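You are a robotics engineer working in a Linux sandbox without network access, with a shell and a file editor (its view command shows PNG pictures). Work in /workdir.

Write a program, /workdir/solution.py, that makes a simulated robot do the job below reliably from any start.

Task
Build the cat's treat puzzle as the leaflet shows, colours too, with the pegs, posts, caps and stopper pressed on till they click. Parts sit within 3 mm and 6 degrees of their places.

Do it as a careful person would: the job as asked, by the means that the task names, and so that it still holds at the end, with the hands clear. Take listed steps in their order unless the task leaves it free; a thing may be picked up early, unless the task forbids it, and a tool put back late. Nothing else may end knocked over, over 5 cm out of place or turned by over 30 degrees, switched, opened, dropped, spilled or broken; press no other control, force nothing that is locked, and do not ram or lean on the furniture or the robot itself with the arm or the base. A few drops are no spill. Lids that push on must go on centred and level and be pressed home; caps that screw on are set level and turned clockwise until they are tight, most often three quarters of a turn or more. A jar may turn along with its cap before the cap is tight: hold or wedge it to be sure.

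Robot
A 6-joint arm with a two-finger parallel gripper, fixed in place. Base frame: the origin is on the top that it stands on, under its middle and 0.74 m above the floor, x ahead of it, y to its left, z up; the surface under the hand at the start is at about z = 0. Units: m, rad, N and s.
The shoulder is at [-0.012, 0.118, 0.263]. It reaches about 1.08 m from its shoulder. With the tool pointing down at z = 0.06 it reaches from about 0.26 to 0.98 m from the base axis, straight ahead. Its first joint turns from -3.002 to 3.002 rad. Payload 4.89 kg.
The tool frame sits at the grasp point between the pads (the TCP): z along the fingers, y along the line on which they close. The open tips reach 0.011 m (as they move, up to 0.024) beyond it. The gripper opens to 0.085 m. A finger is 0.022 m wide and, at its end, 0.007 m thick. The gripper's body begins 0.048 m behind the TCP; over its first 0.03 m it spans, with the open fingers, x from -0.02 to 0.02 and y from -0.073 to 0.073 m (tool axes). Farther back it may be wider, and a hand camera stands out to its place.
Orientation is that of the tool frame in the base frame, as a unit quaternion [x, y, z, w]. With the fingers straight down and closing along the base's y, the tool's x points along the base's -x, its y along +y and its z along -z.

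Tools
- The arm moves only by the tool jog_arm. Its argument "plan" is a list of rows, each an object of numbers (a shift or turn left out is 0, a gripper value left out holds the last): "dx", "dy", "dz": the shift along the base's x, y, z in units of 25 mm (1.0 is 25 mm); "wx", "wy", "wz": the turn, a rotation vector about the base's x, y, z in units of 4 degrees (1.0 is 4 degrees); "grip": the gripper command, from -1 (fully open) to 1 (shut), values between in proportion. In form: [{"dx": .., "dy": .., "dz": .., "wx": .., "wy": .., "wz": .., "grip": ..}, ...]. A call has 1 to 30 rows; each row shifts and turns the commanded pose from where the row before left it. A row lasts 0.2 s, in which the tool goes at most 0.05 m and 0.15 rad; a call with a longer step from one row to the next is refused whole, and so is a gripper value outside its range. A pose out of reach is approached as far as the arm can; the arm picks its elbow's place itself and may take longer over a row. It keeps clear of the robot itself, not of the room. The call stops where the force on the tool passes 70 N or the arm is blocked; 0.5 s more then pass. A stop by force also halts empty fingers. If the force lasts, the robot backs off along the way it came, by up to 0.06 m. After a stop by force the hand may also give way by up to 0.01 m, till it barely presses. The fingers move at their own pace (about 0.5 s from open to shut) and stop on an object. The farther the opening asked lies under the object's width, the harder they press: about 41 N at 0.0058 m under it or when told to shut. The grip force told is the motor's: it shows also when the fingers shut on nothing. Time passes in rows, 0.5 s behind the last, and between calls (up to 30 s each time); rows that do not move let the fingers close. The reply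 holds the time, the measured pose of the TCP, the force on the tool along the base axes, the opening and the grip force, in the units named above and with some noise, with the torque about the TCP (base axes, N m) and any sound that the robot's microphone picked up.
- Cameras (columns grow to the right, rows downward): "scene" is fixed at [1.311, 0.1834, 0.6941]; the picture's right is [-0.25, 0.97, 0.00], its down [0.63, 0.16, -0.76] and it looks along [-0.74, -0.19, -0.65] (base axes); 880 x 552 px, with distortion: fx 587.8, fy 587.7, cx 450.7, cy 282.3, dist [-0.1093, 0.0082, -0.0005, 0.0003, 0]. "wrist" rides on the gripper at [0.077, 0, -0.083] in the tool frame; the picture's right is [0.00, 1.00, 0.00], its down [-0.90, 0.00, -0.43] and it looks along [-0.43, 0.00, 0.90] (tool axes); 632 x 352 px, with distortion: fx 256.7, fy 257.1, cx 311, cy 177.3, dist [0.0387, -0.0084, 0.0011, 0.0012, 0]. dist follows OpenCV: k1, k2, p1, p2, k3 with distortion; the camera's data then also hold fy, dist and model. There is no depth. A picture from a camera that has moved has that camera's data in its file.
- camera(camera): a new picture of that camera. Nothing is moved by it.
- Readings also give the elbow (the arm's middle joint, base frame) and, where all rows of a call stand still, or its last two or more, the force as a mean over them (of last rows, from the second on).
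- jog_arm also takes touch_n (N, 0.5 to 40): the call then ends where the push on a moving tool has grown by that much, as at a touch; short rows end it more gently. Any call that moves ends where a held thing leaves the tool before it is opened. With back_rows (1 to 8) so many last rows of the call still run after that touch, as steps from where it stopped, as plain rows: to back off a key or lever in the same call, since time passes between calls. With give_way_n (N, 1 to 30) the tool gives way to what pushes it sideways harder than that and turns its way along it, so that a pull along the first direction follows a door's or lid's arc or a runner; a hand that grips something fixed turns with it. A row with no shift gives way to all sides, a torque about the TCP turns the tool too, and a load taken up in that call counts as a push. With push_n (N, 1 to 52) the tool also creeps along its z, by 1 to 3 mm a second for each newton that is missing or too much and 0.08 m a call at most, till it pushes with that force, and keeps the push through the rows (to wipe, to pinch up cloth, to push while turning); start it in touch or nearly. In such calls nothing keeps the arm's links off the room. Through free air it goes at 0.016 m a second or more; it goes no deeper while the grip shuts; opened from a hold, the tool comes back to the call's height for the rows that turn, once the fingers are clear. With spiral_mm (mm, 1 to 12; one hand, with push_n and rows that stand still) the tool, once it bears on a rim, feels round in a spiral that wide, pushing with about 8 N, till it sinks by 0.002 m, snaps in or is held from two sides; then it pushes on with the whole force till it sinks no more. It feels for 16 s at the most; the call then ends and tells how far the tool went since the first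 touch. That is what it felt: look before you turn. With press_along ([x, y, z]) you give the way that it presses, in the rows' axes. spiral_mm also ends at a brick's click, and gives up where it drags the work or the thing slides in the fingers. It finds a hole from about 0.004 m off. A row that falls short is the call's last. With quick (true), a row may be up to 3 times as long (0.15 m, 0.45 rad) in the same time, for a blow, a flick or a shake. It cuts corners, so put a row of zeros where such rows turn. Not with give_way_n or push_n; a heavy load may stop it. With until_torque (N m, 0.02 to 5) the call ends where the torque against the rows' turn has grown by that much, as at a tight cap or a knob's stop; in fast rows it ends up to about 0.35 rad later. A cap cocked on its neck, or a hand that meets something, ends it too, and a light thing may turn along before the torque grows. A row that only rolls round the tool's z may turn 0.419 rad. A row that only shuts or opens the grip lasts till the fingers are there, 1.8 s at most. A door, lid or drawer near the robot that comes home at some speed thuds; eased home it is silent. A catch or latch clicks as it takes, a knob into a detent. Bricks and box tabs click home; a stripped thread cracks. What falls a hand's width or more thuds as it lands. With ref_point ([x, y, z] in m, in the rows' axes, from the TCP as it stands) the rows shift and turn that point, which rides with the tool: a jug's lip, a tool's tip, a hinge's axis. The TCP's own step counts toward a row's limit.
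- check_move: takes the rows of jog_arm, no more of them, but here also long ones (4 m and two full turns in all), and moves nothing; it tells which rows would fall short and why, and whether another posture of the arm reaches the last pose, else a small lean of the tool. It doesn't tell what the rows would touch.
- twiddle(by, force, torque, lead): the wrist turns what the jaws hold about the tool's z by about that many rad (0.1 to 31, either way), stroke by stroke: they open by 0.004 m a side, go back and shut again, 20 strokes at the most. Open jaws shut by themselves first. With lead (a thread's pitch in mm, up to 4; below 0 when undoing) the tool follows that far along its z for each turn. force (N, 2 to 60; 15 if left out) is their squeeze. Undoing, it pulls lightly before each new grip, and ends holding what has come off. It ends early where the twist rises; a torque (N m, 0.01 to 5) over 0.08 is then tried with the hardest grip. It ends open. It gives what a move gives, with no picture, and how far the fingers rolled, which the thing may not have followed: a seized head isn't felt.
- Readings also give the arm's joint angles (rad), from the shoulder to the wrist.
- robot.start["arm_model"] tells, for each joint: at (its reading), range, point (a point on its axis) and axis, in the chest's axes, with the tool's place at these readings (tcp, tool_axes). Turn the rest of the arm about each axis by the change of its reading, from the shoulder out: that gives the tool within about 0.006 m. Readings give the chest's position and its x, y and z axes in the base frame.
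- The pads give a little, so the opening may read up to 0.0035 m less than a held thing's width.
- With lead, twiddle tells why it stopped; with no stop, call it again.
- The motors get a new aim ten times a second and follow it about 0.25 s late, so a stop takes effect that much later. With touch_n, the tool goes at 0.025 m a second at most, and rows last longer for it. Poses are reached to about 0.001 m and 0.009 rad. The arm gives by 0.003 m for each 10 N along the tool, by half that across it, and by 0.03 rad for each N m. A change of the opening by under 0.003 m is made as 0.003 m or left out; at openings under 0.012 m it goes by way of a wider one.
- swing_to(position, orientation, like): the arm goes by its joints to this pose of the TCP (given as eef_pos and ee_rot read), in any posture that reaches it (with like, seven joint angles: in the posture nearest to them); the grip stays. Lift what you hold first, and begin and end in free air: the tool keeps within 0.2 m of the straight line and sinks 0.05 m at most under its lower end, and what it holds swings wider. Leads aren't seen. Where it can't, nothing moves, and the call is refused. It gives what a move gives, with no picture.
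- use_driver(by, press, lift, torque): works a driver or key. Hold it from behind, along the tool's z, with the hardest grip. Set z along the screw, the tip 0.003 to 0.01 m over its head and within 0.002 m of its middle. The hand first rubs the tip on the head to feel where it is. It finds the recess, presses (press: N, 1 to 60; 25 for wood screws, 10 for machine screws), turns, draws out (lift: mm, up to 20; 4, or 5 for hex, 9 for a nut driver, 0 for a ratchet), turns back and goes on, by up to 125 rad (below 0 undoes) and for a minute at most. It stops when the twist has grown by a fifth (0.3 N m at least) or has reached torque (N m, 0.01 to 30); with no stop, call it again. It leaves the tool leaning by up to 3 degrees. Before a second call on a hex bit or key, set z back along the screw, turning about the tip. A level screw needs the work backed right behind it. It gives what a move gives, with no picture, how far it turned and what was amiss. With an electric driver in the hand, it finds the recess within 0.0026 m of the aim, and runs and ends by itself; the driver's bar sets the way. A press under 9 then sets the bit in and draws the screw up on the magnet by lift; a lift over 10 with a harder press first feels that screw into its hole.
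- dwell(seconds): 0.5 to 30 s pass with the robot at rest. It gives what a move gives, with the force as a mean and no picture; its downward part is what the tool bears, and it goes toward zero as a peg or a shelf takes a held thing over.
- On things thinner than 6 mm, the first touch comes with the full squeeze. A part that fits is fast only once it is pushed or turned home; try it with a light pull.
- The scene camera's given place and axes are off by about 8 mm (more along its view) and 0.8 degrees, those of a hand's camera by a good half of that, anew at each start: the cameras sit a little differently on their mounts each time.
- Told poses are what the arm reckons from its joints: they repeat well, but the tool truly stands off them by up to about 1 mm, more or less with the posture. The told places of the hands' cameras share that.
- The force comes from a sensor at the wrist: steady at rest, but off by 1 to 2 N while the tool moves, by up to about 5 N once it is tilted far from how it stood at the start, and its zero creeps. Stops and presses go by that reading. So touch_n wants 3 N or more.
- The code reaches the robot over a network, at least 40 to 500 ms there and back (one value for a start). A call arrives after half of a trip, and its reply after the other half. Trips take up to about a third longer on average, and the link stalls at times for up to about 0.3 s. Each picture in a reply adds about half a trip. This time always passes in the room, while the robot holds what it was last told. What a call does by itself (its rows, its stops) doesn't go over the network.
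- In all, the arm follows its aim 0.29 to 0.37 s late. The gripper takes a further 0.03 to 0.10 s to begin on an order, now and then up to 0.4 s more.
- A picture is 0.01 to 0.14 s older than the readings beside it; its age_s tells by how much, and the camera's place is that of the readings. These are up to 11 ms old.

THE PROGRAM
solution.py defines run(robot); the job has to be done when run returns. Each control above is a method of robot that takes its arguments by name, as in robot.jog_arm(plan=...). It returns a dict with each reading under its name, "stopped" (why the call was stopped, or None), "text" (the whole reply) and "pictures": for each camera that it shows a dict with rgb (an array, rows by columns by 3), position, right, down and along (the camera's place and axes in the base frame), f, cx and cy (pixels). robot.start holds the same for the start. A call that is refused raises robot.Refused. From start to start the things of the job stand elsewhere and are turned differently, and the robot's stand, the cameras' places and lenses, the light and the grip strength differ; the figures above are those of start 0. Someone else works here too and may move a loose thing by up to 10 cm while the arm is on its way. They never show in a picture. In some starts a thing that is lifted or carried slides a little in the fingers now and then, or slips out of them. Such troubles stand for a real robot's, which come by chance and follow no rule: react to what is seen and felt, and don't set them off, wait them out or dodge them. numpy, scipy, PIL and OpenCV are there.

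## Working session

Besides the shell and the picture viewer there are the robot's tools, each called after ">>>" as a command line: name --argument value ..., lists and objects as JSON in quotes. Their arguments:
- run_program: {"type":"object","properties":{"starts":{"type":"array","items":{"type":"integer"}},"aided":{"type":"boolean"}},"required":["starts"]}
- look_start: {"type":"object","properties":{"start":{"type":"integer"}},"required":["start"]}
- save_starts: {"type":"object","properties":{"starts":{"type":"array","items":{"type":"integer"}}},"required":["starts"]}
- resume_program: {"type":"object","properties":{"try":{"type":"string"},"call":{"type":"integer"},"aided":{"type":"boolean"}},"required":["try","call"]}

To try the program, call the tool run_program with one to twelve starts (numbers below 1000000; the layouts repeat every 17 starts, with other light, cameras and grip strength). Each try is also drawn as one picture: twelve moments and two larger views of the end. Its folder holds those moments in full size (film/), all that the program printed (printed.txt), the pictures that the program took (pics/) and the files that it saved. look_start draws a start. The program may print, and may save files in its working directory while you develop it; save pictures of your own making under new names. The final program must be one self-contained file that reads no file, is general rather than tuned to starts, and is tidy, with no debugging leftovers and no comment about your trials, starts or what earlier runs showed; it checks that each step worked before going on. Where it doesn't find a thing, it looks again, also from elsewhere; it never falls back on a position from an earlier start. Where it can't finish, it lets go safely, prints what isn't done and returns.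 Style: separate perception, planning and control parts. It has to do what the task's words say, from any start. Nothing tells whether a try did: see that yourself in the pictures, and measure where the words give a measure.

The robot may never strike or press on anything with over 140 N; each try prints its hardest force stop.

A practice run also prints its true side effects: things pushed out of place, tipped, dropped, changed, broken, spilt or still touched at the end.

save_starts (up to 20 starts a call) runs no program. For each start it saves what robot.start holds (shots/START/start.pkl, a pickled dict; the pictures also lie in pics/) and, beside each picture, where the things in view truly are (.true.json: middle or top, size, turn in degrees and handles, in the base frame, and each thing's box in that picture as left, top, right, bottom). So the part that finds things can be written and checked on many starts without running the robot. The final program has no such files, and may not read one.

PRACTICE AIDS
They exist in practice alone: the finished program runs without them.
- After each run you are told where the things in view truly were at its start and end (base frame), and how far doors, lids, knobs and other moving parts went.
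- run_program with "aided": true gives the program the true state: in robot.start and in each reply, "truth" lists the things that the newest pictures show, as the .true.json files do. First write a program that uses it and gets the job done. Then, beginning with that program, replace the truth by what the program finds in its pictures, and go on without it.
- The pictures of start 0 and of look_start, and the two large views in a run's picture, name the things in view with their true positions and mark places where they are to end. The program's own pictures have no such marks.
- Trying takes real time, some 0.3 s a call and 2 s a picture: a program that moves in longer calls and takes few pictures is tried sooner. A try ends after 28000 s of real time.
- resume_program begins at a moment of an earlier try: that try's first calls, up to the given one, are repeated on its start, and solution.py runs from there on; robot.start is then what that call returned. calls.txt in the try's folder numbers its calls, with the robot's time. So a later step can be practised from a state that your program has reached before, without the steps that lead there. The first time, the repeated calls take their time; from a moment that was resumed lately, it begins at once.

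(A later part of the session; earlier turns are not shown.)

>>> run_program --starts '[600,601,602,603,604,605,606,607,608,609,610,611]' --aided false

```text
start 600: the program ran to its end; ended at 1745 s after 813 calls; force stops 0; side effects: none; picture: runs/031_start600/film.png
truly, at the start (base frame, m): cat puzzle board middle [0.502, -0.423, 0.011], turned 86.0 degrees; treat cup middle [0.44, -0.803, 0.035], turned 148.0 degrees; red cup cover middle [0.335, -0.747, 0.031], turned 11.0 degrees; treat cup middle [0.449, -0.74, 0.035], turned 89.0 degrees; yellow cup cover middle [0.336, -0.673, 0.031], turned 180.0 degrees; treat cup middle [0.467, -0.662, 0.035], turned -50.0 degrees; blue cup cover middle [0.365, -0.812, 0.031], turned 89.0 degrees; wavy fence middle [0.598, -0.102, 0.026], turned 92.0 degrees; wavy fence middle [0.548, -0.104, 0.026], turned 92.0 degrees; treat tube middle [0.481, -0.026, 0.05], turned 175.0 degrees; tall peg middle [0.638, -0.828, 0.008], turned -39.0 degrees; short peg middle [0.521, -0.801, 0.026], turned 89.0 degrees; tall peg middle [0.522, -0.741, 0.036], turned 89.0 degrees; short peg middle [0.643, -0.644, 0.009], turned -69.0 degrees; tall peg middle [0.523, -0.681, 0.036], turned 89.0 degrees; short peg middle [0.577, -0.682, 0.026], turned 89.0 degrees
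truly, at the end (base frame, m): cat puzzle board middle [0.502, -0.423, 0.011], turned 86.0 degrees; treat cup middle [0.441, -0.415, 0.027], turned -124.0 degrees; red cup cover middle [0.431, -0.547, 0.05], turned 38.0 degrees; treat cup middle [0.436, -0.481, 0.027], turned 95.0 degrees; yellow cup cover middle [0.436, -0.481, 0.05], turned 171.0 degrees; treat cup middle [0.431, -0.547, 0.027], turned -68.0 degrees; blue cup cover middle [0.441, -0.415, 0.05], turned 134.0 degrees; wavy fence middle [0.534, -0.348, 0.03], turned 86.0 degrees; wavy fence middle [0.586, -0.352, 0.03], turned 86.0 degrees; treat tube middle [0.454, -0.314, 0.069], turned -94.0 degrees; tall peg middle [0.52, -0.471, 0.04], turned -33.0 degrees; short peg middle [0.568, -0.567, 0.03], turned 69.0 degrees; tall peg middle [0.571, -0.521, 0.04], turned 60.0 degrees; short peg middle [0.574, -0.475, 0.03], turned -106.0 degrees; tall peg middle [0.514, -0.563, 0.04], turned 77.0 degrees; short peg middle [0.517, -0.517, 0.03], turned 67.0 degrees
the puzzle is built

start 601: the program ran to its end; ended at 1325 s after 753 calls; force stops 0; side effects: none; picture: runs/031_start601/film.png
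truly, at the start (base frame, m): cat puzzle board middle [0.49, -0.502, 0.011], turned -3.0 degrees; treat cup middle [0.083, -0.441, 0.035], turned -178.0 degrees; red cup cover middle [0.158, -0.383, 0.031], turned -1.0 degrees; treat cup middle [0.157, -0.466, 0.035], turned -1.0 degrees; yellow cup cover middle [0.231, -0.384, 0.031], turned -1.0 degrees; treat cup middle [0.256, -0.475, 0.035], turned -92.0 degrees; blue cup cover middle [0.079, -0.365, 0.031], turned -1.0 degrees; wavy fence middle [0.788, -0.587, 0.026], turned 0.0 degrees; wavy fence middle [0.788, -0.537, 0.026], turned 0.0 degrees; treat tube middle [0.885, -0.565, 0.05], turned 93.0 degrees; tall peg middle [0.095, -0.592, 0.036], turned -1.0 degrees; short peg middle [0.096, -0.538, 0.026], turned -1.0 degrees; tall peg middle [0.156, -0.539, 0.036], turned -1.0 degrees; short peg middle [0.155, -0.593, 0.026], turned -1.0 degrees; tall peg middle [0.216, -0.54, 0.036], turned -1.0 degrees; short peg middle [0.291, -0.597, 0.009], turned -84.0 degrees
truly, at the end (base frame, m): cat puzzle board middle [0.49, -0.502, 0.011], turned -3.0 degrees; treat cup middle [0.498, -0.44, 0.027], turned -152.0 degrees; red cup cover middle [0.367, -0.432, 0.05], turned 45.0 degrees; treat cup middle [0.432, -0.437, 0.027], turned -15.0 degrees; yellow cup cover middle [0.432, -0.437, 0.05], turned -16.0 degrees; treat cup middle [0.366, -0.433, 0.027], turned -69.0 degrees; blue cup cover middle [0.497, -0.44, 0.05], turned 1.0 degrees; wavy fence middle [0.567, -0.532, 0.03], turned -4.0 degrees; wavy fence middle [0.564, -0.584, 0.03], turned -3.0 degrees; treat tube middle [0.599, -0.452, 0.069], turned 177.0 degrees; tall peg middle [0.394, -0.572, 0.04], turned -22.0 degrees; short peg middle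 [0.44, -0.575, 0.03], turned -3.0 degrees; tall peg middle [0.443, -0.521, 0.04], turned 67.0 degrees; short peg middle [0.397, -0.518, 0.03], turned 30.0 degrees; tall peg middle [0.351, -0.516, 0.04], turned 25.0 degrees; short peg middle [0.348, -0.57, 0.03], turned 42.0 degrees
the tall peg has slipped out
setback: the hand is empty
the puzzle is built

start 602: the program ran to its end; ended at 1921 s after 856 calls; force stops 0; side effects: none; picture: runs/031_start602/film.png
truly, at the start (base frame, m): cat puzzle board middle [0.419, -0.466, 0.011], turned 1.0 degrees; treat cup middle [0.049, -0.46, 0.035], turned 0.0 degrees; red cup cover middle [0.112, -0.295, 0.013], turned -57.0 degrees; treat cup middle [0.122, -0.46, 0.035], turned 0.0 degrees; yellow cup cover middle [0.195, -0.377, 0.031], turned 0.0 degrees; treat cup middle [0.206, -0.454, 0.035], turned 98.0 degrees; blue cup cover middle [0.092, -0.375, 0.031], turned 2.0 degrees; wavy fence middle [0.748, -0.568, 0.026], turned 1.0 degrees; wavy fence middle [0.747, -0.518, 0.026], turned 1.0 degrees; treat tube middle [0.801, -0.45, 0.05], turned 1.0 degrees; tall peg middle [0.241, -0.624, 0.008], turned -7.0 degrees; short peg middle [0.196, -0.632, 0.009], turned -21.0 degrees; tall peg middle [0.122, -0.533, 0.036], turned 0.0 degrees; short peg middle [0.104, -0.637, 0.009], turned -115.0 degrees; tall peg middle [0.182, -0.533, 0.036], turned 0.0 degrees; short peg middle [0.182, -0.587, 0.026], turned 0.0 degrees
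truly, at the end (base frame, m): cat puzzle board middle [0.419, -0.467, 0.011], turned 1.0 degrees; treat cup middle [0.355, -0.407, 0.027], turned 73.0 degrees; red cup cover middle [0.29, -0.409, 0.05], turned -5.0 degrees; treat cup middle [0.422, -0.406, 0.027], turned -13.0 degrees; yellow cup cover middle [0.355, -0.407, 0.05], turned 23.0 degrees; treat cup middle [0.29, -0.408, 0.027], turned 122.0 degrees; blue cup cover middle [0.422, -0.406, 0.05], turned -14.0 degrees; wavy fence middle [0.497, -0.492, 0.03], turned 1.0 degrees; wavy fence middle [0.498, -0.544, 0.03], turned 1.0 degrees; treat tube middle [0.523, -0.41, 0.069], turned 1.0 degrees; tall peg middle [0.373, -0.49, 0.04], turned -102.0 degrees; short peg middle [0.374, -0.544, 0.03], turned -148.0 degrees; tall peg middle [0.328, -0.545, 0.04], turned -2.0 degrees; short peg middle [0.327, -0.491, 0.03], turned 152.0 degrees; tall peg middle [0.281, -0.492, 0.04], turned 24.0 degrees; short peg middle [0.282, -0.546, 0.03], turned 27.0 degrees
setback: the cup has moved
setback: the cup is not where it was
the short peg has slipped out
setback: the hand is empty
the puzzle is built

start 603: the program ran to its end; ended at 1990 s after 1010 calls; force stops 0; side effects: none; picture: runs/031_start603/film.png
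truly, at the start (base frame, m): cat puzzle board middle [0.435, -0.477, 0.011], turned 0.0 degrees; treat cup middle [0.076, -0.422, 0.035], turned -5.0 degrees; red cup cover middle [0.131, -0.289, 0.013], turned 94.0 degrees; treat cup middle [0.118, -0.489, 0.035], turned -26.0 degrees; yellow cup cover middle [0.182, -0.357, 0.031], turned -48.0 degrees; treat cup middle [0.203, -0.48, 0.035], turned -110.0 degrees; blue cup cover middle [0.07, -0.337, 0.031], turned 1.0 degrees; wavy fence middle [0.759, -0.598, 0.026], turned 0.0 degrees; wavy fence middle [0.759, -0.548, 0.026], turned 0.0 degrees; treat tube middle [0.859, -0.483, 0.05], turned 136.0 degrees; tall peg middle [0.062, -0.587, 0.036], turned 0.0 degrees; short peg middle [0.062, -0.533, 0.026], turned 0.0 degrees; tall peg middle [0.222, -0.636, 0.008], turned -124.0 degrees; short peg middle [0.122, -0.587, 0.026], turned 0.0 degrees; tall peg middle [0.182, -0.533, 0.036], turned 0.0 degrees; short peg middle [0.156, -0.633, 0.009], turned 175.0 degrees
truly, at the end (base frame, m): cat puzzle board middle [0.435, -0.477, 0.011], turned 0.0 degrees; treat cup middle [0.44, -0.416, 0.027], turned -17.0 degrees; red cup cover middle [0.307, -0.414, 0.05], turned 95.0 degrees; treat cup middle [0.374, -0.415, 0.027], turned 10.0 degrees; yellow cup cover middle [0.374, -0.416, 0.05], turned 1.0 degrees; treat cup middle [0.308, -0.414, 0.027], turned -104.0 degrees; blue cup cover middle [0.44, -0.417, 0.05], turned 49.0 degrees; wavy fence middle [0.512, -0.504, 0.03], turned 0.0 degrees; wavy fence middle [0.513, -0.556, 0.03], turned 0.0 degrees; treat tube middle [0.541, -0.422, 0.069], turned 180.0 degrees; tall peg middle [0.389, -0.499, 0.04], turned -18.0 degrees; short peg middle [0.389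, -0.553, 0.03], turned 48.0 degrees; tall peg middle [0.343, -0.553, 0.04], turned -152.0 degrees; short peg middle [0.297, -0.553, 0.03], turned 16.0 degrees; tall peg middle [0.297, -0.499, 0.04], turned 25.0 degrees; short peg middle [0.343, -0.499, 0.03], turned 175.0 degrees
setback: the post has moved
setback: the post is not where it was
setback: the post did not go into its place
setback: the post did not go into its place
setback: the post did not go into its place
setback: the fence has moved
the puzzle is built

start 604: the program ran to its end; ended at 1990 s after 912 calls; force stops 0; side effects: none; picture: runs/031_start604/film.png
truly, at the start (base frame, m): cat puzzle board middle [0.482, -0.387, 0.011], turned 0.0 degrees; treat cup middle [0.081, -0.491, 0.035], turned 133.0 degrees; red cup cover middle [0.164, -0.229, 0.013], turned -5.0 degrees; treat cup middle [0.171, -0.406, 0.035], turned 2.0 degrees; yellow cup cover middle [0.23, -0.309, 0.031], turned 54.0 degrees; treat cup middle [0.244, -0.403, 0.035], turned 2.0 degrees; blue cup cover middle [0.102, -0.309, 0.031], turned 124.0 degrees; wavy fence middle [0.783, -0.553, 0.026], turned -2.0 degrees; wavy fence middle [0.784, -0.503, 0.026], turned -2.0 degrees; treat tube middle [0.855, -0.438, 0.05], turned 97.0 degrees; tall peg middle [0.24, -0.579, 0.008], turned -114.0 degrees; short peg middle [0.133, -0.578, 0.009], turned 168.0 degrees; tall peg middle [0.174, -0.479, 0.036], turned 2.0 degrees; short peg middle [0.176, -0.533, 0.026], turned 2.0 degrees; tall peg middle [0.234, -0.477, 0.036], turned 2.0 degrees; short peg middle [0.236, -0.531, 0.026], turned 2.0 degrees
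truly, at the end (base frame, m): cat puzzle board middle [0.48, -0.386, 0.011], turned 0.0 degrees; treat cup middle [0.485, -0.324, 0.027], turned -120.0 degrees; red cup cover middle [0.353, -0.325, 0.05], turned 49.0 degrees; treat cup middle [0.418, -0.324, 0.027], turned 62.0 degrees; yellow cup cover middle [0.418, -0.324, 0.05], turned 103.0 degrees; treat cup middle [0.352, -0.324, 0.027], turned 36.0 degrees; blue cup cover middle [0.485, -0.323, 0.05], turned 117.0 degrees; wavy fence middle [0.559, -0.412, 0.03], turned 0.0 degrees; wavy fence middle [0.558, -0.464, 0.03], turned 0.0 degrees; treat tube middle [0.586, -0.331, 0.069], turned 0.0 degrees; tall peg middle [0.388, -0.462, 0.04], turned -171.0 degrees; short peg middle [0.388, -0.408, 0.03], turned -165.0 degrees; tall peg middle [0.434, -0.408, 0.04], turned 7.0 degrees; short peg middle [0.434, -0.462, 0.03], turned 72.0 degrees; tall peg middle [0.342, -0.408, 0.04], turned 10.0 degrees; short peg middle [0.342, -0.462, 0.03], turned 16.0 degrees
the cup has slipped out
setback: the hand is empty
setback: the red cover has moved
the puzzle is built

start 605: the program ran to its end; ended at 1494 s after 706 calls; force stops 0; side effects: none; picture: runs/031_start605/film.png
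truly, at the start (base frame, m): cat puzzle board middle [0.671, -0.013, 0.011], turned 44.0 degrees; treat cup middle [0.372, -0.26, 0.035], turned 45.0 degrees; red cup cover middle [0.365, -0.15, 0.031], turned 45.0 degrees; treat cup middle [0.571, -0.344, 0.021], turned 44.0 degrees; yellow cup cover middle [0.408, -0.1, 0.031], turned -104.0 degrees; treat cup middle [0.425, -0.196, 0.035], turned 176.0 degrees; blue cup cover middle [0.254, -0.156, 0.013], turned 82.0 degrees; wavy fence middle [1.002, 0.146, 0.026], turned 50.0 degrees; wavy fence middle [0.964, 0.178, 0.026], turned 50.0 degrees; treat tube middle [0.948, 0.263, 0.05], turned 50.0 degrees; tall peg middle [0.471, -0.341, 0.036], turned 45.0 degrees; short peg middle [0.433, -0.303, 0.026], turned 45.0 degrees; tall peg middle [0.507, -0.388, 0.008], turned -64.0 degrees; short peg middle [0.64, -0.265, 0.009], turned 26.0 degrees; tall peg middle [0.518, -0.218, 0.036], turned 45.0 degrees; short peg middle [0.556, -0.256, 0.026], turned 45.0 degrees
truly, at the end (base frame, m): cat puzzle board middle [0.672, -0.013, 0.011], turned 44.0 degrees; treat cup middle [0.632, 0.034, 0.027], turned 70.0 degrees; red cup cover middle [0.537, -0.058, 0.05], turned 93.0 degrees; treat cup middle [0.584, -0.012, 0.027], turned 164.0 degrees; yellow cup cover middle [0.585, -0.013, 0.05], turned -111.0 degrees; treat cup middle [0.537, -0.058, 0.027], turned -166.0 degrees; blue cup cover middle [0.631, 0.034, 0.05], turned 90.0 degrees; wavy fence middle [0.746, 0.022, 0.03], turned 44.0 degrees; wavy fence middle [0.782, -0.015, 0.03], turned 44.0 degrees; treat tube middle [0.709, 0.1, 0.069], turned 44.0 degrees; tall peg middle [0.655, -0.061, 0.04], turned 81.0 degrees; short peg middle [0.691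, -0.1, 0.03], turned 132.0 degrees; tall peg middle [0.659, -0.132, 0.04], turned -1.0 degrees; short peg middle [0.625, -0.164, 0.03], turned -121.0 degrees; tall peg middle [0.588, -0.125, 0.04], turned 50.0 degrees; short peg middle [0.621, -0.093, 0.03], turned 64.0 degrees
setback: the cap has moved
setback: the cap is not where it was
the puzzle is built

start 606: the program ran to its end; ended at 1398 s after 764 calls; force stops 0; side effects: none; picture: runs/031_start606/film.png
truly, at the start (base frame, m): cat puzzle board middle [0.483, -0.488, 0.011], turned 0.0 degrees; treat cup middle [0.086, -0.48, 0.035], turned -74.0 degrees; red cup cover middle [0.172, -0.377, 0.031], turned 0.0 degrees; treat cup middle [0.235, -0.602, 0.035], turned 112.0 degrees; yellow cup cover middle [0.261, -0.353, 0.031], turned -96.0 degrees; treat cup middle [0.245, -0.46, 0.035], turned 0.0 degrees; blue cup cover middle [0.176, -0.442, 0.031], turned 49.0 degrees; wavy fence middle [0.812, -0.586, 0.026], turned 6.0 degrees; wavy fence middle [0.806, -0.536, 0.026], turned 6.0 degrees; treat tube middle [0.854, -0.464, 0.05], turned 6.0 degrees; tall peg middle [0.112, -0.587, 0.036], turned 0.0 degrees; short peg middle [0.112, -0.533, 0.026], turned 0.0 degrees; tall peg middle [0.172, -0.533, 0.036], turned 0.0 degrees; short peg middle [0.164, -0.632, 0.009], turned 180.0 degrees; tall peg middle [0.232, -0.533, 0.036], turned 0.0 degrees; short peg middle [0.085, -0.626, 0.009], turned 9.0 degrees
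truly, at the end (base frame, m): cat puzzle board middle [0.484, -0.488, 0.011], turned 0.0 degrees; treat cup middle [0.489, -0.426, 0.027], turned 30.0 degrees; red cup cover middle [0.356, -0.426, 0.05], turned 11.0 degrees; treat cup middle [0.422, -0.426, 0.027], turned 165.0 degrees; yellow cup cover middle [0.422, -0.426, 0.05], turned -100.0 degrees; treat cup middle [0.356, -0.425, 0.027], turned 24.0 degrees; blue cup cover middle [0.489, -0.425, 0.05], turned 108.0 degrees; wavy fence middle [0.561, -0.515, 0.03], turned 0.0 degrees; wavy fence middle [0.56, -0.567, 0.03], turned 0.0 degrees; treat tube middle [0.59, -0.434, 0.069], turned 0.0 degrees; tall peg middle [0.438, -0.51, 0.04], turned 87.0 degrees; short peg middle [0.391, -0.509, 0.03], turned -7.0 degrees; tall peg middle [0.391, -0.563, 0.04], turned 5.0 degrees; short peg middle [0.345, -0.563, 0.03], turned 63.0 degrees; tall peg middle [0.345, -0.509, 0.04], turned 19.0 degrees; short peg middle [0.437, -0.564, 0.03], turned 152.0 degrees
the puzzle is built

start 607: the program ran to its end; ended at 1613 s after 793 calls; force stops 0; side effects: none; picture: runs/031_start607/film.png
truly, at the start (base frame, m): cat puzzle board middle [0.46, -0.428, 0.011], turned 88.0 degrees; treat cup middle [0.547, -0.761, 0.035], turned 66.0 degrees; red cup cover middle [0.305, -0.756, 0.013], turned 30.0 degrees; treat cup middle [0.426, -0.817, 0.035], turned 159.0 degrees; yellow cup cover middle [0.362, -0.672, 0.031], turned -178.0 degrees; treat cup middle [0.458, -0.679, 0.035], turned 91.0 degrees; blue cup cover middle [0.318, -0.833, 0.02], turned -81.0 degrees; wavy fence middle [0.607, -0.095, 0.026], turned 86.0 degrees; wavy fence middle [0.558, -0.091, 0.026], turned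 86.0 degrees; treat tube middle [0.494, -0.032, 0.05], turned 86.0 degrees; tall peg middle [0.586, -0.811, 0.036], turned 91.0 degrees; short peg middle [0.532, -0.812, 0.026], turned 91.0 degrees; tall peg middle [0.629, -0.741, 0.008], turned 7.0 degrees; short peg middle [0.624, -0.667, 0.009], turned -179.0 degrees; tall peg middle [0.531, -0.692, 0.036], turned 91.0 degrees; short peg middle [0.633, -0.625, 0.009], turned -2.0 degrees
truly, at the end (base frame, m): cat puzzle board middle [0.46, -0.428, 0.011], turned 88.0 degrees; treat cup middle [0.396, -0.489, 0.027], turned 61.0 degrees; red cup cover middle [0.394, -0.555, 0.05], turned 71.0 degrees; treat cup middle [0.398, -0.423, 0.027], turned -125.0 degrees; yellow cup cover middle [0.396, -0.49, 0.05], turned 173.0 degrees; treat cup middle [0.395, -0.555, 0.027], turned 89.0 degrees; blue cup cover middle [0.399, -0.423, 0.05], turned 26.0 degrees; wavy fence middle [0.488, -0.35, 0.03], turned 89.0 degrees; wavy fence middle [0.54, -0.352, 0.03], turned 88.0 degrees; treat tube middle [0.407, -0.321, 0.069], turned 88.0 degrees; tall peg middle [0.534, -0.522, 0.04], turned 139.0 degrees; short peg middle [0.479, -0.521, 0.03], turned 59.0 degrees; tall peg middle [0.481, -0.475, 0.04], turned -28.0 degrees; short peg middle [0.532, -0.568, 0.03], turned -122.0 degrees; tall peg middle [0.478, -0.567, 0.04], turned 72.0 degrees; short peg middle [0.535, -0.476, 0.03], turned -77.0 degrees
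setback: the fence is not where it was
the puzzle is built

start 608: the program ran to its end; ended at 1371 s after 726 calls; force stops 0; side effects: none; picture: runs/031_start608/film.png
truly, at the start (base frame, m): cat puzzle board middle [0.479, -0.499, 0.011], turned -3.0 degrees; treat cup middle [0.13, -0.314, 0.025], turned 169.0 degrees; red cup cover middle [0.172, -0.377, 0.031], turned 0.0 degrees; treat cup middle [0.15, -0.448, 0.035], turned 30.0 degrees; yellow cup cover middle [0.215, -0.299, 0.013], turned 6.0 degrees; treat cup middle [0.254, -0.42, 0.035], turned 168.0 degrees; blue cup cover middle [0.099, -0.377, 0.031], turned 0.0 degrees; wavy fence middle [0.807, -0.604, 0.026], turned 1.0 degrees; wavy fence middle [0.807, -0.554, 0.026], turned 1.0 degrees; treat tube middle [0.889, -0.489, 0.05], turned 70.0 degrees; tall peg middle [0.112, -0.587, 0.036], turned 0.0 degrees; short peg middle [0.112, -0.533, 0.026], turned 0.0 degrees; tall peg middle [0.172, -0.533, 0.036], turned 0.0 degrees; short peg middle [0.172, -0.587, 0.026], turned 0.0 degrees; tall peg middle [0.232, -0.533, 0.036], turned 0.0 degrees; short peg middle [0.232, -0.587, 0.026], turned 0.0 degrees
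truly, at the end (base frame, m): cat puzzle board middle [0.48, -0.499, 0.011], turned -3.0 degrees; treat cup middle [0.355, -0.431, 0.027], turned -122.0 degrees; red cup cover middle [0.355, -0.431, 0.05], turned 56.0 degrees; treat cup middle [0.487, -0.438, 0.027], turned 13.0 degrees; yellow cup cover middle [0.42, -0.434, 0.05], turned 63.0 degrees; treat cup middle [0.421, -0.434, 0.027], turned -176.0 degrees; blue cup cover middle [0.487, -0.438, 0.05], turned 0.0 degrees; wavy fence middle [0.556, -0.529, 0.03], turned -3.0 degrees; wavy fence middle [0.554, -0.581, 0.03], turned -3.0 degrees; treat tube middle [0.588, -0.449, 0.069], turned -3.0 degrees; tall peg middle [0.433, -0.518, 0.04], turned -27.0 degrees; short peg middle [0.387, -0.516, 0.03], turned -2.0 degrees; tall peg middle [0.384, -0.57, 0.04], turned 50.0 degrees; short peg middle [0.43, -0.572, 0.03], turned 44.0 degrees; tall peg middle [0.341, -0.514, 0.04], turned -6.0 degrees; short peg middle [0.338, -0.568, 0.03], turned -4.0 degrees
setback: the cap has moved
setback: the cap is not where it was
the puzzle is built

start 609: the program ran to its end; ended at 1676 s after 752 calls; force stops 1, the hardest at 70 N; side effects: none; picture: runs/031_start609/film.png
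truly, at the start (base frame, m): cat puzzle board middle [0.608, -0.071, 0.011], turned 45.0 degrees; treat cup middle [0.483, -0.337, 0.035], turned -6.0 degrees; red cup cover middle [0.275, -0.207, 0.031], turned 7.0 degrees; treat cup middle [0.346, -0.288, 0.035], turned 49.0 degrees; yellow cup cover middle [0.353, -0.168, 0.031], turned 22.0 degrees; treat cup middle [0.394, -0.234, 0.035], turned 49.0 degrees; blue cup cover middle [0.343, -0.371, 0.031], turned -151.0 degrees; wavy fence middle [0.937, 0.089, 0.026], turned 53.0 degrees; wavy fence middle [0.897, 0.119, 0.026], turned 53.0 degrees; treat tube middle [0.877, 0.203, 0.05], turned 53.0 degrees; tall peg middle [0.401, -0.417, 0.036], turned 49.0 degrees; short peg middle [0.581, -0.298, 0.009], turned 15.0 degrees; tall peg middle [0.4, -0.337, 0.036], turned 49.0 degrees; short peg middle [0.543, -0.271, 0.009], turned -55.0 degrees; tall peg middle [0.44, -0.292, 0.036], turned 49.0 degrees; short peg middle [0.552, -0.353, 0.009], turned -76.0 degrees
truly, at the end (base frame, m): cat puzzle board middle [0.608, -0.071, 0.011], turned 45.0 degrees; treat cup middle [0.521, -0.071, 0.027], turned 59.0 degrees; red cup cover middle [0.474, -0.118, 0.05], turned 16.0 degrees; treat cup middle [0.568, -0.024, 0.027], turned 61.0 degrees; yellow cup cover middle [0.521, -0.07, 0.05], turned 53.0 degrees; treat cup middle [0.474, -0.118, 0.027], turned 80.0 degrees; blue cup cover middle [0.567, -0.023, 0.05], turned -148.0 degrees; wavy fence middle [0.682, -0.034, 0.03], turned 45.0 degrees; wavy fence middle [0.718, -0.071, 0.03], turned 45.0 degrees; treat tube middle [0.643, 0.043, 0.069], turned 45.0 degrees; tall peg middle [0.592, -0.119, 0.04], turned 119.0 degrees; short peg middle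 [0.63, -0.157, 0.03], turned -135.0 degrees; tall peg middle [0.597, -0.189, 0.04], turned 120.0 degrees; short peg middle [0.565, -0.222, 0.03], turned 27.0 degrees; tall peg middle [0.526, -0.184, 0.04], turned 88.0 degrees; short peg middle [0.559, -0.151, 0.03], turned -16.0 degrees
setback: the cup has moved
setback: the cup is not where it was
the puzzle is built

start 610: the program ran to its end; ended at 1549 s after 805 calls; force stops 0; side effects: none; picture: runs/031_start610/film.png
truly, at the start (base frame, m): cat puzzle board middle [0.608, -0.071, 0.011], turned 45.0 degrees; treat cup middle [0.335, -0.327, 0.035], turned -51.0 degrees; red cup cover middle [0.312, -0.218, 0.031], turned 46.0 degrees; treat cup middle [0.371, -0.276, 0.035], turned 46.0 degrees; yellow cup cover middle [0.363, -0.166, 0.031], turned 46.0 degrees; treat cup middle [0.432, -0.201, 0.035], turned -155.0 degrees; blue cup cover middle [0.26, -0.27, 0.031], turned 46.0 degrees; wavy fence middle [0.93, 0.074, 0.026], turned 44.0 degrees; wavy fence middle [0.895, 0.11, 0.026], turned 44.0 degrees; treat tube middle [0.874, 0.203, 0.05], turned 78.0 degrees; tall peg middle [0.42, -0.408, 0.036], turned 46.0 degrees; short peg middle [0.381, -0.37, 0.026], turned 46.0 degrees; tall peg middle [0.423, -0.327, 0.036], turned 46.0 degrees; short peg middle [0.553, -0.35, 0.009], turned -109.0 degrees; tall peg middle [0.526, -0.259, 0.008], turned 28.0 degrees; short peg middle [0.504, -0.322, 0.026], turned 46.0 degrees
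truly, at the end (base frame, m): cat puzzle board middle [0.602, -0.067, 0.011], turned 46.0 degrees; treat cup middle [0.561, -0.022, 0.027], turned -57.0 degrees; red cup cover middle [0.47, -0.117, 0.05], turned 46.0 degrees; treat cup middle [0.515, -0.069, 0.027], turned 101.0 degrees; yellow cup cover middle [0.516, -0.069, 0.05], turned 40.0 degrees; treat cup middle [0.469, -0.117, 0.027], turned -147.0 degrees; blue cup cover middle [0.561, -0.021, 0.05], turned 96.0 degrees; wavy fence middle [0.675, -0.029, 0.03], turned 46.0 degrees; wavy fence middle [0.713, -0.065, 0.03], turned 46.0 degrees; treat tube middle [0.634, 0.047, 0.069], turned 46.0 degrees; tall peg middle [0.587, -0.115, 0.04], turned 37.0 degrees; short peg middle [0.555, -0.148, 0.03], turned 42.0 degrees; tall peg middle [0.523, -0.182, 0.04], turned 41.0 degrees; short peg middle [0.625, -0.153, 0.03], turned 18.0 degrees; tall peg middle [0.594, -0.186, 0.04], turned -157.0 degrees; short peg middle [0.562, -0.219, 0.03], turned 90.0 degrees
setback: the red cover has moved
setback: the red cover is not where it was
the puzzle is built

start 611: the program ran to its end; ended at 1510 s after 769 calls; force stops 0; side effects: none; picture: runs/031_start611/film.png
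truly, at the start (base frame, m): cat puzzle board middle [0.476, -0.485, 0.011], turned -172.0 degrees; treat cup middle [0.092, -0.441, 0.035], turned 82.0 degrees; red cup cover middle [0.155, -0.364, 0.031], turned -116.0 degrees; treat cup middle [0.172, -0.46, 0.035], turned 0.0 degrees; yellow cup cover middle [0.215, -0.295, 0.013], turned -178.0 degrees; treat cup middle [0.245, -0.41, 0.035], turned -83.0 degrees; blue cup cover middle [0.078, -0.318, 0.02], turned 175.0 degrees; wavy fence middle [0.807, -0.596, 0.026], turned 3.0 degrees; wavy fence middle [0.805, -0.547, 0.026], turned 3.0 degrees; treat tube middle [0.857, -0.477, 0.05], turned 3.0 degrees; tall peg middle [0.112, -0.587, 0.036], turned 0.0 degrees; short peg middle [0.172, -0.533, 0.026], turned 103.0 degrees; tall peg middle [0.16, -0.627, 0.008], turned -72.0 degrees; short peg middle [0.172, -0.587, 0.026], turned 0.0 degrees; tall peg middle [0.232, -0.533, 0.036], turned 0.0 degrees; short peg middle [0.213, -0.649, 0.009], turned -74.0 degrees
truly, at the end (base frame, m): cat puzzle board middle [0.477, -0.485, 0.011], turned -172.0 degrees; treat cup middle [0.612, -0.528, 0.027], turned 56.0 degrees; red cup cover middle [0.612, -0.527, 0.05], turned -128.0 degrees; treat cup middle [0.547, -0.538, 0.027], turned 46.0 degrees; yellow cup cover middle [0.546, -0.537, 0.05], turned 139.0 degrees; treat cup middle [0.482, -0.547, 0.027], turned -85.0 degrees; blue cup cover middle [0.482, -0.547, 0.05], turned -66.0 degrees; wavy fence middle [0.395, -0.471, 0.03], turned -172.0 degrees; wavy fence middle [0.387, -0.42, 0.03], turned 8.0 degrees; treat tube middle [0.381, -0.556, 0.069], turned 8.0 degrees; tall peg middle [0.556, -0.396, 0.04], turned 74.0 degrees; short peg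 middle [0.511, -0.403, 0.03], turned 107.0 degrees; tall peg middle [0.61, -0.443, 0.04], turned -96.0 degrees; short peg middle [0.564, -0.45, 0.03], turned 25.0 degrees; tall peg middle [0.519, -0.456, 0.041], turned -16.0 degrees; short peg middle [0.602, -0.39, 0.03], turned -118.0 degrees
the puzzle is built
```

```bash
cd /workdir && cat dev/ends.py; head -2 dev/ends027.txt; cat dev/spinners.py; ls runs/031_start609; grep -n -i "stop" runs/031_start609/calls.txt | head
```

```text
import sys,numpy as np
W=[(-128,62),(-62,62),(4,62)]
H={'cup':[(*w,27) for w in W],'red':[(*W[0],50)],'yellow':[(*W[1],50)],'blue':[(*W[2],50)],'fence':[(78,-26,30),(78,-78,30)],'tube':[(105,56,69.3)],
   'tall':[(-138,-22,40),(-46,-22,40),(-92,-76,40)],'short':[(-92,-22,30),(-138,-76,30),(-46,-76,30)]}
for line in open(sys.argv[1]):
    items=[i.split() for i in line.strip().split('|')];s,_,bx,by,ba=items[0];b=np.array([float(bx),float(by)])*1e3
    best=None
    for a in np.radians(float(ba)+np.linspace(-.5,.5,11)):   # the told turn is rounded to a degree
        R=np.array([[np.cos(a),np.sin(a)],[-np.sin(a),np.cos(a)]]);errs=[];turns=[]
        for it in items[1:]:
            p=np.array(list(map(float,it[1:4])))*1e3;q=np.r_[R@(p[:2]-b),p[2]]
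            errs.append((np.linalg.norm(np.array(H[it[0]])-q,axis=1).min(),it[0]))
            if len(it)>4: turns.append(abs((float(it[4])-float(ba)+90)%180-90))
        c=sum(e[0]**2 for e in errs)
        if best is None or c<best[0]: best=(c,max(errs),max(turns),len(errs))
    print(s,'worst %.1f mm (%s)'%best[1],'worst turn',best[2],'parts',best[3])
401 board 0.672 -0.013 44|cup 0.632 0.034 .027|red 0.536 -0.057 .05|cup 0.584 -0.012 .027|yellow 0.584 -0.012 .05|cup 0.536 -0.058 .027|blue 0.632 0.034 .05|fence 0.746 0.022 .03 44|fence 0.781 -0.015 .03 44|tube 0.707 0.1 .069 44|tall 0.659 -0.132 .04|short 0.691 -0.1 .03|tall 0.654 -0.061 .04|short 0.625 -0.164 .03|tall 0.588 -0.125 .04|short 0.621 -0.093 .03
402 board 0.481 -0.487 0|cup 0.486 -0.426 .027|red 0.353 -0.426 .05|cup 0.42 -0.426 .027|yellow 0.419 -0.425 .05|cup 0.354 -0.425 .027|blue 0.486 -0.426 .05|fence 0.559 -0.513 .03 0|fence 0.559 -0.565 .03 -1|tube 0.587 -0.432 .069 0|tall 0.435 -0.509 .04|short 0.389 -0.509 .03|tall 0.39 -0.564 .04|short 0.343 -0.563 .03|tall 0.343 -0.509 .04|short 0.436 -0.563 .03
import glob,cv2,numpy as np,json,sys
# usage: spinners.py ENDS RUNNUMBER: the spinner in the last wrist pictures of each try that show it
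ims=[]
for line in open(sys.argv[1]):
    it=[i.split() for i in line.split('|')];s=it[0][0];t=[i for i in it if i[0]=='tube'][0];P=np.array([float(t[1]),float(t[2]),.075])
    c=[]
    for f in sorted(glob.glob(f'/workdir/runs/{sys.argv[2]}_start{s}/pics/*wrist.json'),key=lambda f:int(f.split('/')[-1].split('_')[0]))[::-1][:40]:
        j=json.load(open(f));d=P-j['position'];z=d@j['along'];u,v=j['cx']+j['f']*(d@j['right'])/z,j['cy']+j['f']*(d@j['down'])/z
        if z>0 and 40<u<590 and 35<v<230 and len(c)<4: c.append((abs(d[2])/np.linalg.norm(d),f,u,v,z))
    c.sort();row=[]
    for _,f,u,v,z in (c[0],c[-1]):
        r=int(257*.075/z);im=cv2.getRectSubPix(cv2.imread(f[:-4]+'png'),(2*r,2*r),(u,v));im=cv2.resize(im,(330,330),interpolation=cv2.INTER_CUBIC);cv2.putText(im,s+' '+f.split('/')[-1][:-11],(4,20),0,.7,(0,255,255),2);row.append(im)
    ims.append(np.vstack(row))
while len(ims)%5: ims.append(np.zeros_like(ims[0]))
cv2.imwrite('/workdir/dev/z.png',np.vstack([np.hstack(ims[i:i+5]) for i in range(0,len(ims),5)]))
calls.txt
film
film.png
pics
printed.txt
solution.py
```

```bash
cd /workdir && cat > dev/ends031.txt <<'EOF'
600 board 0.502 -0.423 86|cup 0.441 -0.415 .027|red 0.431 -0.547 .05|cup 0.436 -0.481 .027|yellow 0.436 -0.481 .05|cup 0.431 -0.547 .027|blue 0.441 -0.415 .05|fence 0.534 -0.348 .03 86|fence 0.586 -0.352 .03 86|tube 0.454 -0.314 .069 -94|tall 0.52 -0.471 .04|short 0.568 -0.567 .03|tall 0.571 -0.521 .04|short 0.574 -0.475 .03|tall 0.514 -0.563 .04|short 0.517 -0.517 .03
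601 board 0.49 -0.502 -3|cup 0.498 -0.44 .027|red 0.367 -0.432 .05|cup 0.432 -0.437 .027|yellow 0.432 -0.437 .05|cup 0.366 -0.433 .027|blue 0.497 -0.44 .05|fence 0.567 -0.532 .03 -4|fence 0.564 -0.584 .03 -3|tube 0.599 -0.452 .069 177|tall 0.394 -0.572 .04|short 0.44 -0.575 .03|tall 0.443 -0.521 .04|short 0.397 -0.518 .03|tall 0.351 -0.516 .04|short 0.348 -0.57 .03
602 board 0.419 -0.467 1|cup 0.355 -0.407 .027|red 0.29 -0.409 .05|cup 0.422 -0.406 .027|yellow 0.355 -0.407 .05|cup 0.29 -0.408 .027|blue 0.422 -0.406 .05|fence 0.497 -0.492 .03 1|fence 0.498 -0.544 .03 1|tube 0.523 -0.41 .069 1|tall 0.373 -0.49 .04|short 0.374 -0.544 .03|tall 0.328 -0.545 .04|short 0.327 -0.491 .03|tall 0.281 -0.492 .04|short 0.282 -0.546 .03
603 board 0.435 -0.477 0|cup 0.44 -0.416 .027|red 0.307 -0.414 .05|cup 0.374 -0.415 .027|yellow 0.374 -0.416 .05|cup 0.308 -0.414 .027|blue 0.44 -0.417 .05|fence 0.512 -0.504 .03 0|fence 0.513 -0.556 .03 0|tube 0.541 -0.422 .069 180|tall 0.389 -0.499 .04|short 0.389 -0.553 .03|tall 0.343 -0.553 .04|short 0.297 -0.553 .03|tall 0.297 -0.499 .04|short 0.343 -0.499 .03
604 board 0.48 -0.386 0|cup 0.485 -0.324 .027|red 0.353 -0.325 .05|cup 0.418 -0.324 .027|yellow 0.418 -0.324 .05|cup 0.352 -0.324 .027|blue 0.485 -0.323 .05|fence 0.559 -0.412 .03 0|fence 0.558 -0.464 .03 0|tube 0.586 -0.331 .069 0|tall 0.388 -0.462 .04|short 0.388 -0.408 .03|tall 0.434 -0.408 .04|short 0.434 -0.462 .03|tall 0.342 -0.408 .04|short 0.342 -0.462 .03
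605 board 0.672 -0.013 44|cup 0.632 0.034 .027|red 0.537 -0.058 .05|cup 0.584 -0.012 .027|yellow 0.585 -0.013 .05|cup 0.537 -0.058 .027|blue 0.631 0.034 .05|fence 0.746 0.022 .03 44|fence 0.782 -0.015 .03 44|tube 0.709 0.1 .069 44|tall 0.655 -0.061 .04|short 0.691 -0.1 .03|tall 0.659 -0.132 .04|short 0.625 -0.164 .03|tall 0.588 -0.125 .04|short 0.621 -0.093 .03
606 board 0.484 -0.488 0|cup 0.489 -0.426 .027|red 0.356 -0.426 .05|cup 0.422 -0.426 .027|yellow 0.422 -0.426 .05|cup 0.356 -0.425 .027|blue 0.489 -0.425 .05|fence 0.561 -0.515 .03 0|fence 0.56 -0.567 .03 0|tube 0.59 -0.434 .069 0|tall 0.438 -0.51 .04|short 0.391 -0.509 .03|tall 0.391 -0.563 .04|short 0.345 -0.563 .03|tall 0.345 -0.509 .04|short 0.437 -0.564 .03
607 board 0.46 -0.428 88|cup 0.396 -0.489 .027|red 0.394 -0.555 .05|cup 0.398 -0.423 .027|yellow 0.396 -0.49 .05|cup 0.395 -0.555 .027|blue 0.399 -0.423 .05|fence 0.488 -0.35 .03 89|fence 0.54 -0.352 .03 88|tube 0.407 -0.321 .069 88|tall 0.534 -0.522 .04|short 0.479 -0.521 .03|tall 0.481 -0.475 .04|short 0.532 -0.568 .03|tall 0.478 -0.567 .04|short 0.535 -0.476 .03
608 board 0.48 -0.499 -3|cup 0.355 -0.431 .027|red 0.355 -0.431 .05|cup 0.487 -0.438 .027|yellow 0.42 -0.434 .05|cup 0.421 -0.434 .027|blue 0.487 -0.438 .05|fence 0.556 -0.529 .03 -3|fence 0.554 -0.581 .03 -3|tube 0.588 -0.449 .069 -3|tall 0.433 -0.518 .04|short 0.387 -0.516 .03|tall 0.384 -0.57 .04|short 0.43 -0.572 .03|tall 0.341 -0.514 .04|short 0.338 -0.568 .03
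609 board 0.608 -0.071 45|cup 0.521 -0.071 .027|red 0.474 -0.118 .05|cup 0.568 -0.024 .027|yellow 0.521 -0.07 .05|cup 0.474 -0.118 .027|blue 0.567 -0.023 .05|fence 0.682 -0.034 .03 45|fence 0.718 -0.071 .03 45|tube 0.643 0.043 .069 45|tall 0.592 -0.119 .04|short 0.63 -0.157 .03|tall 0.597 -0.189 .04|short 0.565 -0.222 .03|tall 0.526 -0.184 .04|short 0.559 -0.151 .03
610 board 0.602 -0.067 46|cup 0.561 -0.022 .027|red 0.47 -0.117 .05|cup 0.515 -0.069 .027|yellow 0.516 -0.069 .05|cup 0.469 -0.117 .027|blue 0.561 -0.021 .05|fence 0.675 -0.029 .03 46|fence 0.713 -0.065 .03 46|tube 0.634 0.047 .069 46|tall 0.587 -0.115 .04|short 0.555 -0.148 .03|tall 0.523 -0.182 .04|short 0.625 -0.153 .03|tall 0.594 -0.186 .04|short 0.562 -0.219 .03
611 board 0.477 -0.485 -172|cup 0.612 -0.528 .027|red 0.612 -0.527 .05|cup 0.547 -0.538 .027|yellow 0.546 -0.537 .05|cup 0.482 -0.547 .027|blue 0.482 -0.547 .05|fence 0.395 -0.471 .03 -172|fence 0.387 -0.42 .03 8|tube 0.381 -0.556 .069 8|tall 0.556 -0.396 .04|short 0.511 -0.403 .03|tall 0.61 -0.443 .04|short 0.564 -0.45 .03|tall 0.519 -0.456 .041|short 0.602 -0.39 .03
EOF
python dev/ends.py dev/ends031.txt; python dev/spinners.py dev/ends031.txt 031
head -5 runs/031_start609/calls.txt; cat dev/raw.py
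```

```text
600 worst 1.2 mm (fence) worst turn 0.0 parts 15
601 worst 1.4 mm (red) worst turn 1.0 parts 15
602 worst 1.3 mm (red) worst turn 0.0 parts 15
603 worst 2.1 mm (blue) worst turn 0.0 parts 15
604 worst 1.5 mm (red) worst turn 0.0 parts 15
605 worst 1.5 mm (yellow) worst turn 0.0 parts 15
606 worst 1.4 mm (fence) worst turn 0.0 parts 15
607 worst 1.7 mm (yellow) worst turn 1.0 parts 15
608 worst 1.2 mm (yellow) worst turn 0.0 parts 15
609 worst 1.3 mm (blue) worst turn 0.0 parts 15
610 worst 1.7 mm (yellow) worst turn 0.0 parts 15
611 worst 1.5 mm (yellow) worst turn 0.0 parts 15
1 1.6 s jog_arm
2 2.1 s camera
3 8.1 s jog_arm
4 8.5 s camera
5 12.0 s jog_arm
# views of a run made without the hook: R=Raw('runs/028_start510'); R.view(call)
exec(open('/workdir/dev/lib.py').read())
_p=print
def print(*a): pass
class Raw:
    def __init__(s,run,board):
        calls=[l.split() for l in open(run+'/calls.txt')];s.cams=[int(c[0]) for c in calls if c[3]=='camera']
        files=[f for f in sorted(glob.glob(run+'/pics/*.png'),key=lambda f:int(f.split('/')[-1].split('_')[0])) if '/000_' not in f]
        s.F=dict(zip(s.cams,files));s.cam=Camera();s.mount=inverse(pose(CAMERA_PLACE,CAMERA_AXES))
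        s.board=calibrate(s.cam,[s.view(i) for i in s.cams if i<26 and 'wrist' in s.F[i]],flat_pose(board[0],board[1],0,board[2]*DEG))
        _p('board',round(s.board.score,2),s.board.pose[:3,3]*1e3,yaw_of(s.board.pose)/DEG,'mount',s.cam.mount[:3,3]*1e3,rotvec(s.cam.mount[:3,:3])/DEG)
    def view(s,i,opening=WIDE):
        j=json.load(open(s.F[i][:-3]+'json'));j['rgb']=cv2.imread(s.F[i])[:,:,::-1];v=View(j,s.cam)
        v.tool,v.opening=v.told@s.mount,opening
        return v
```

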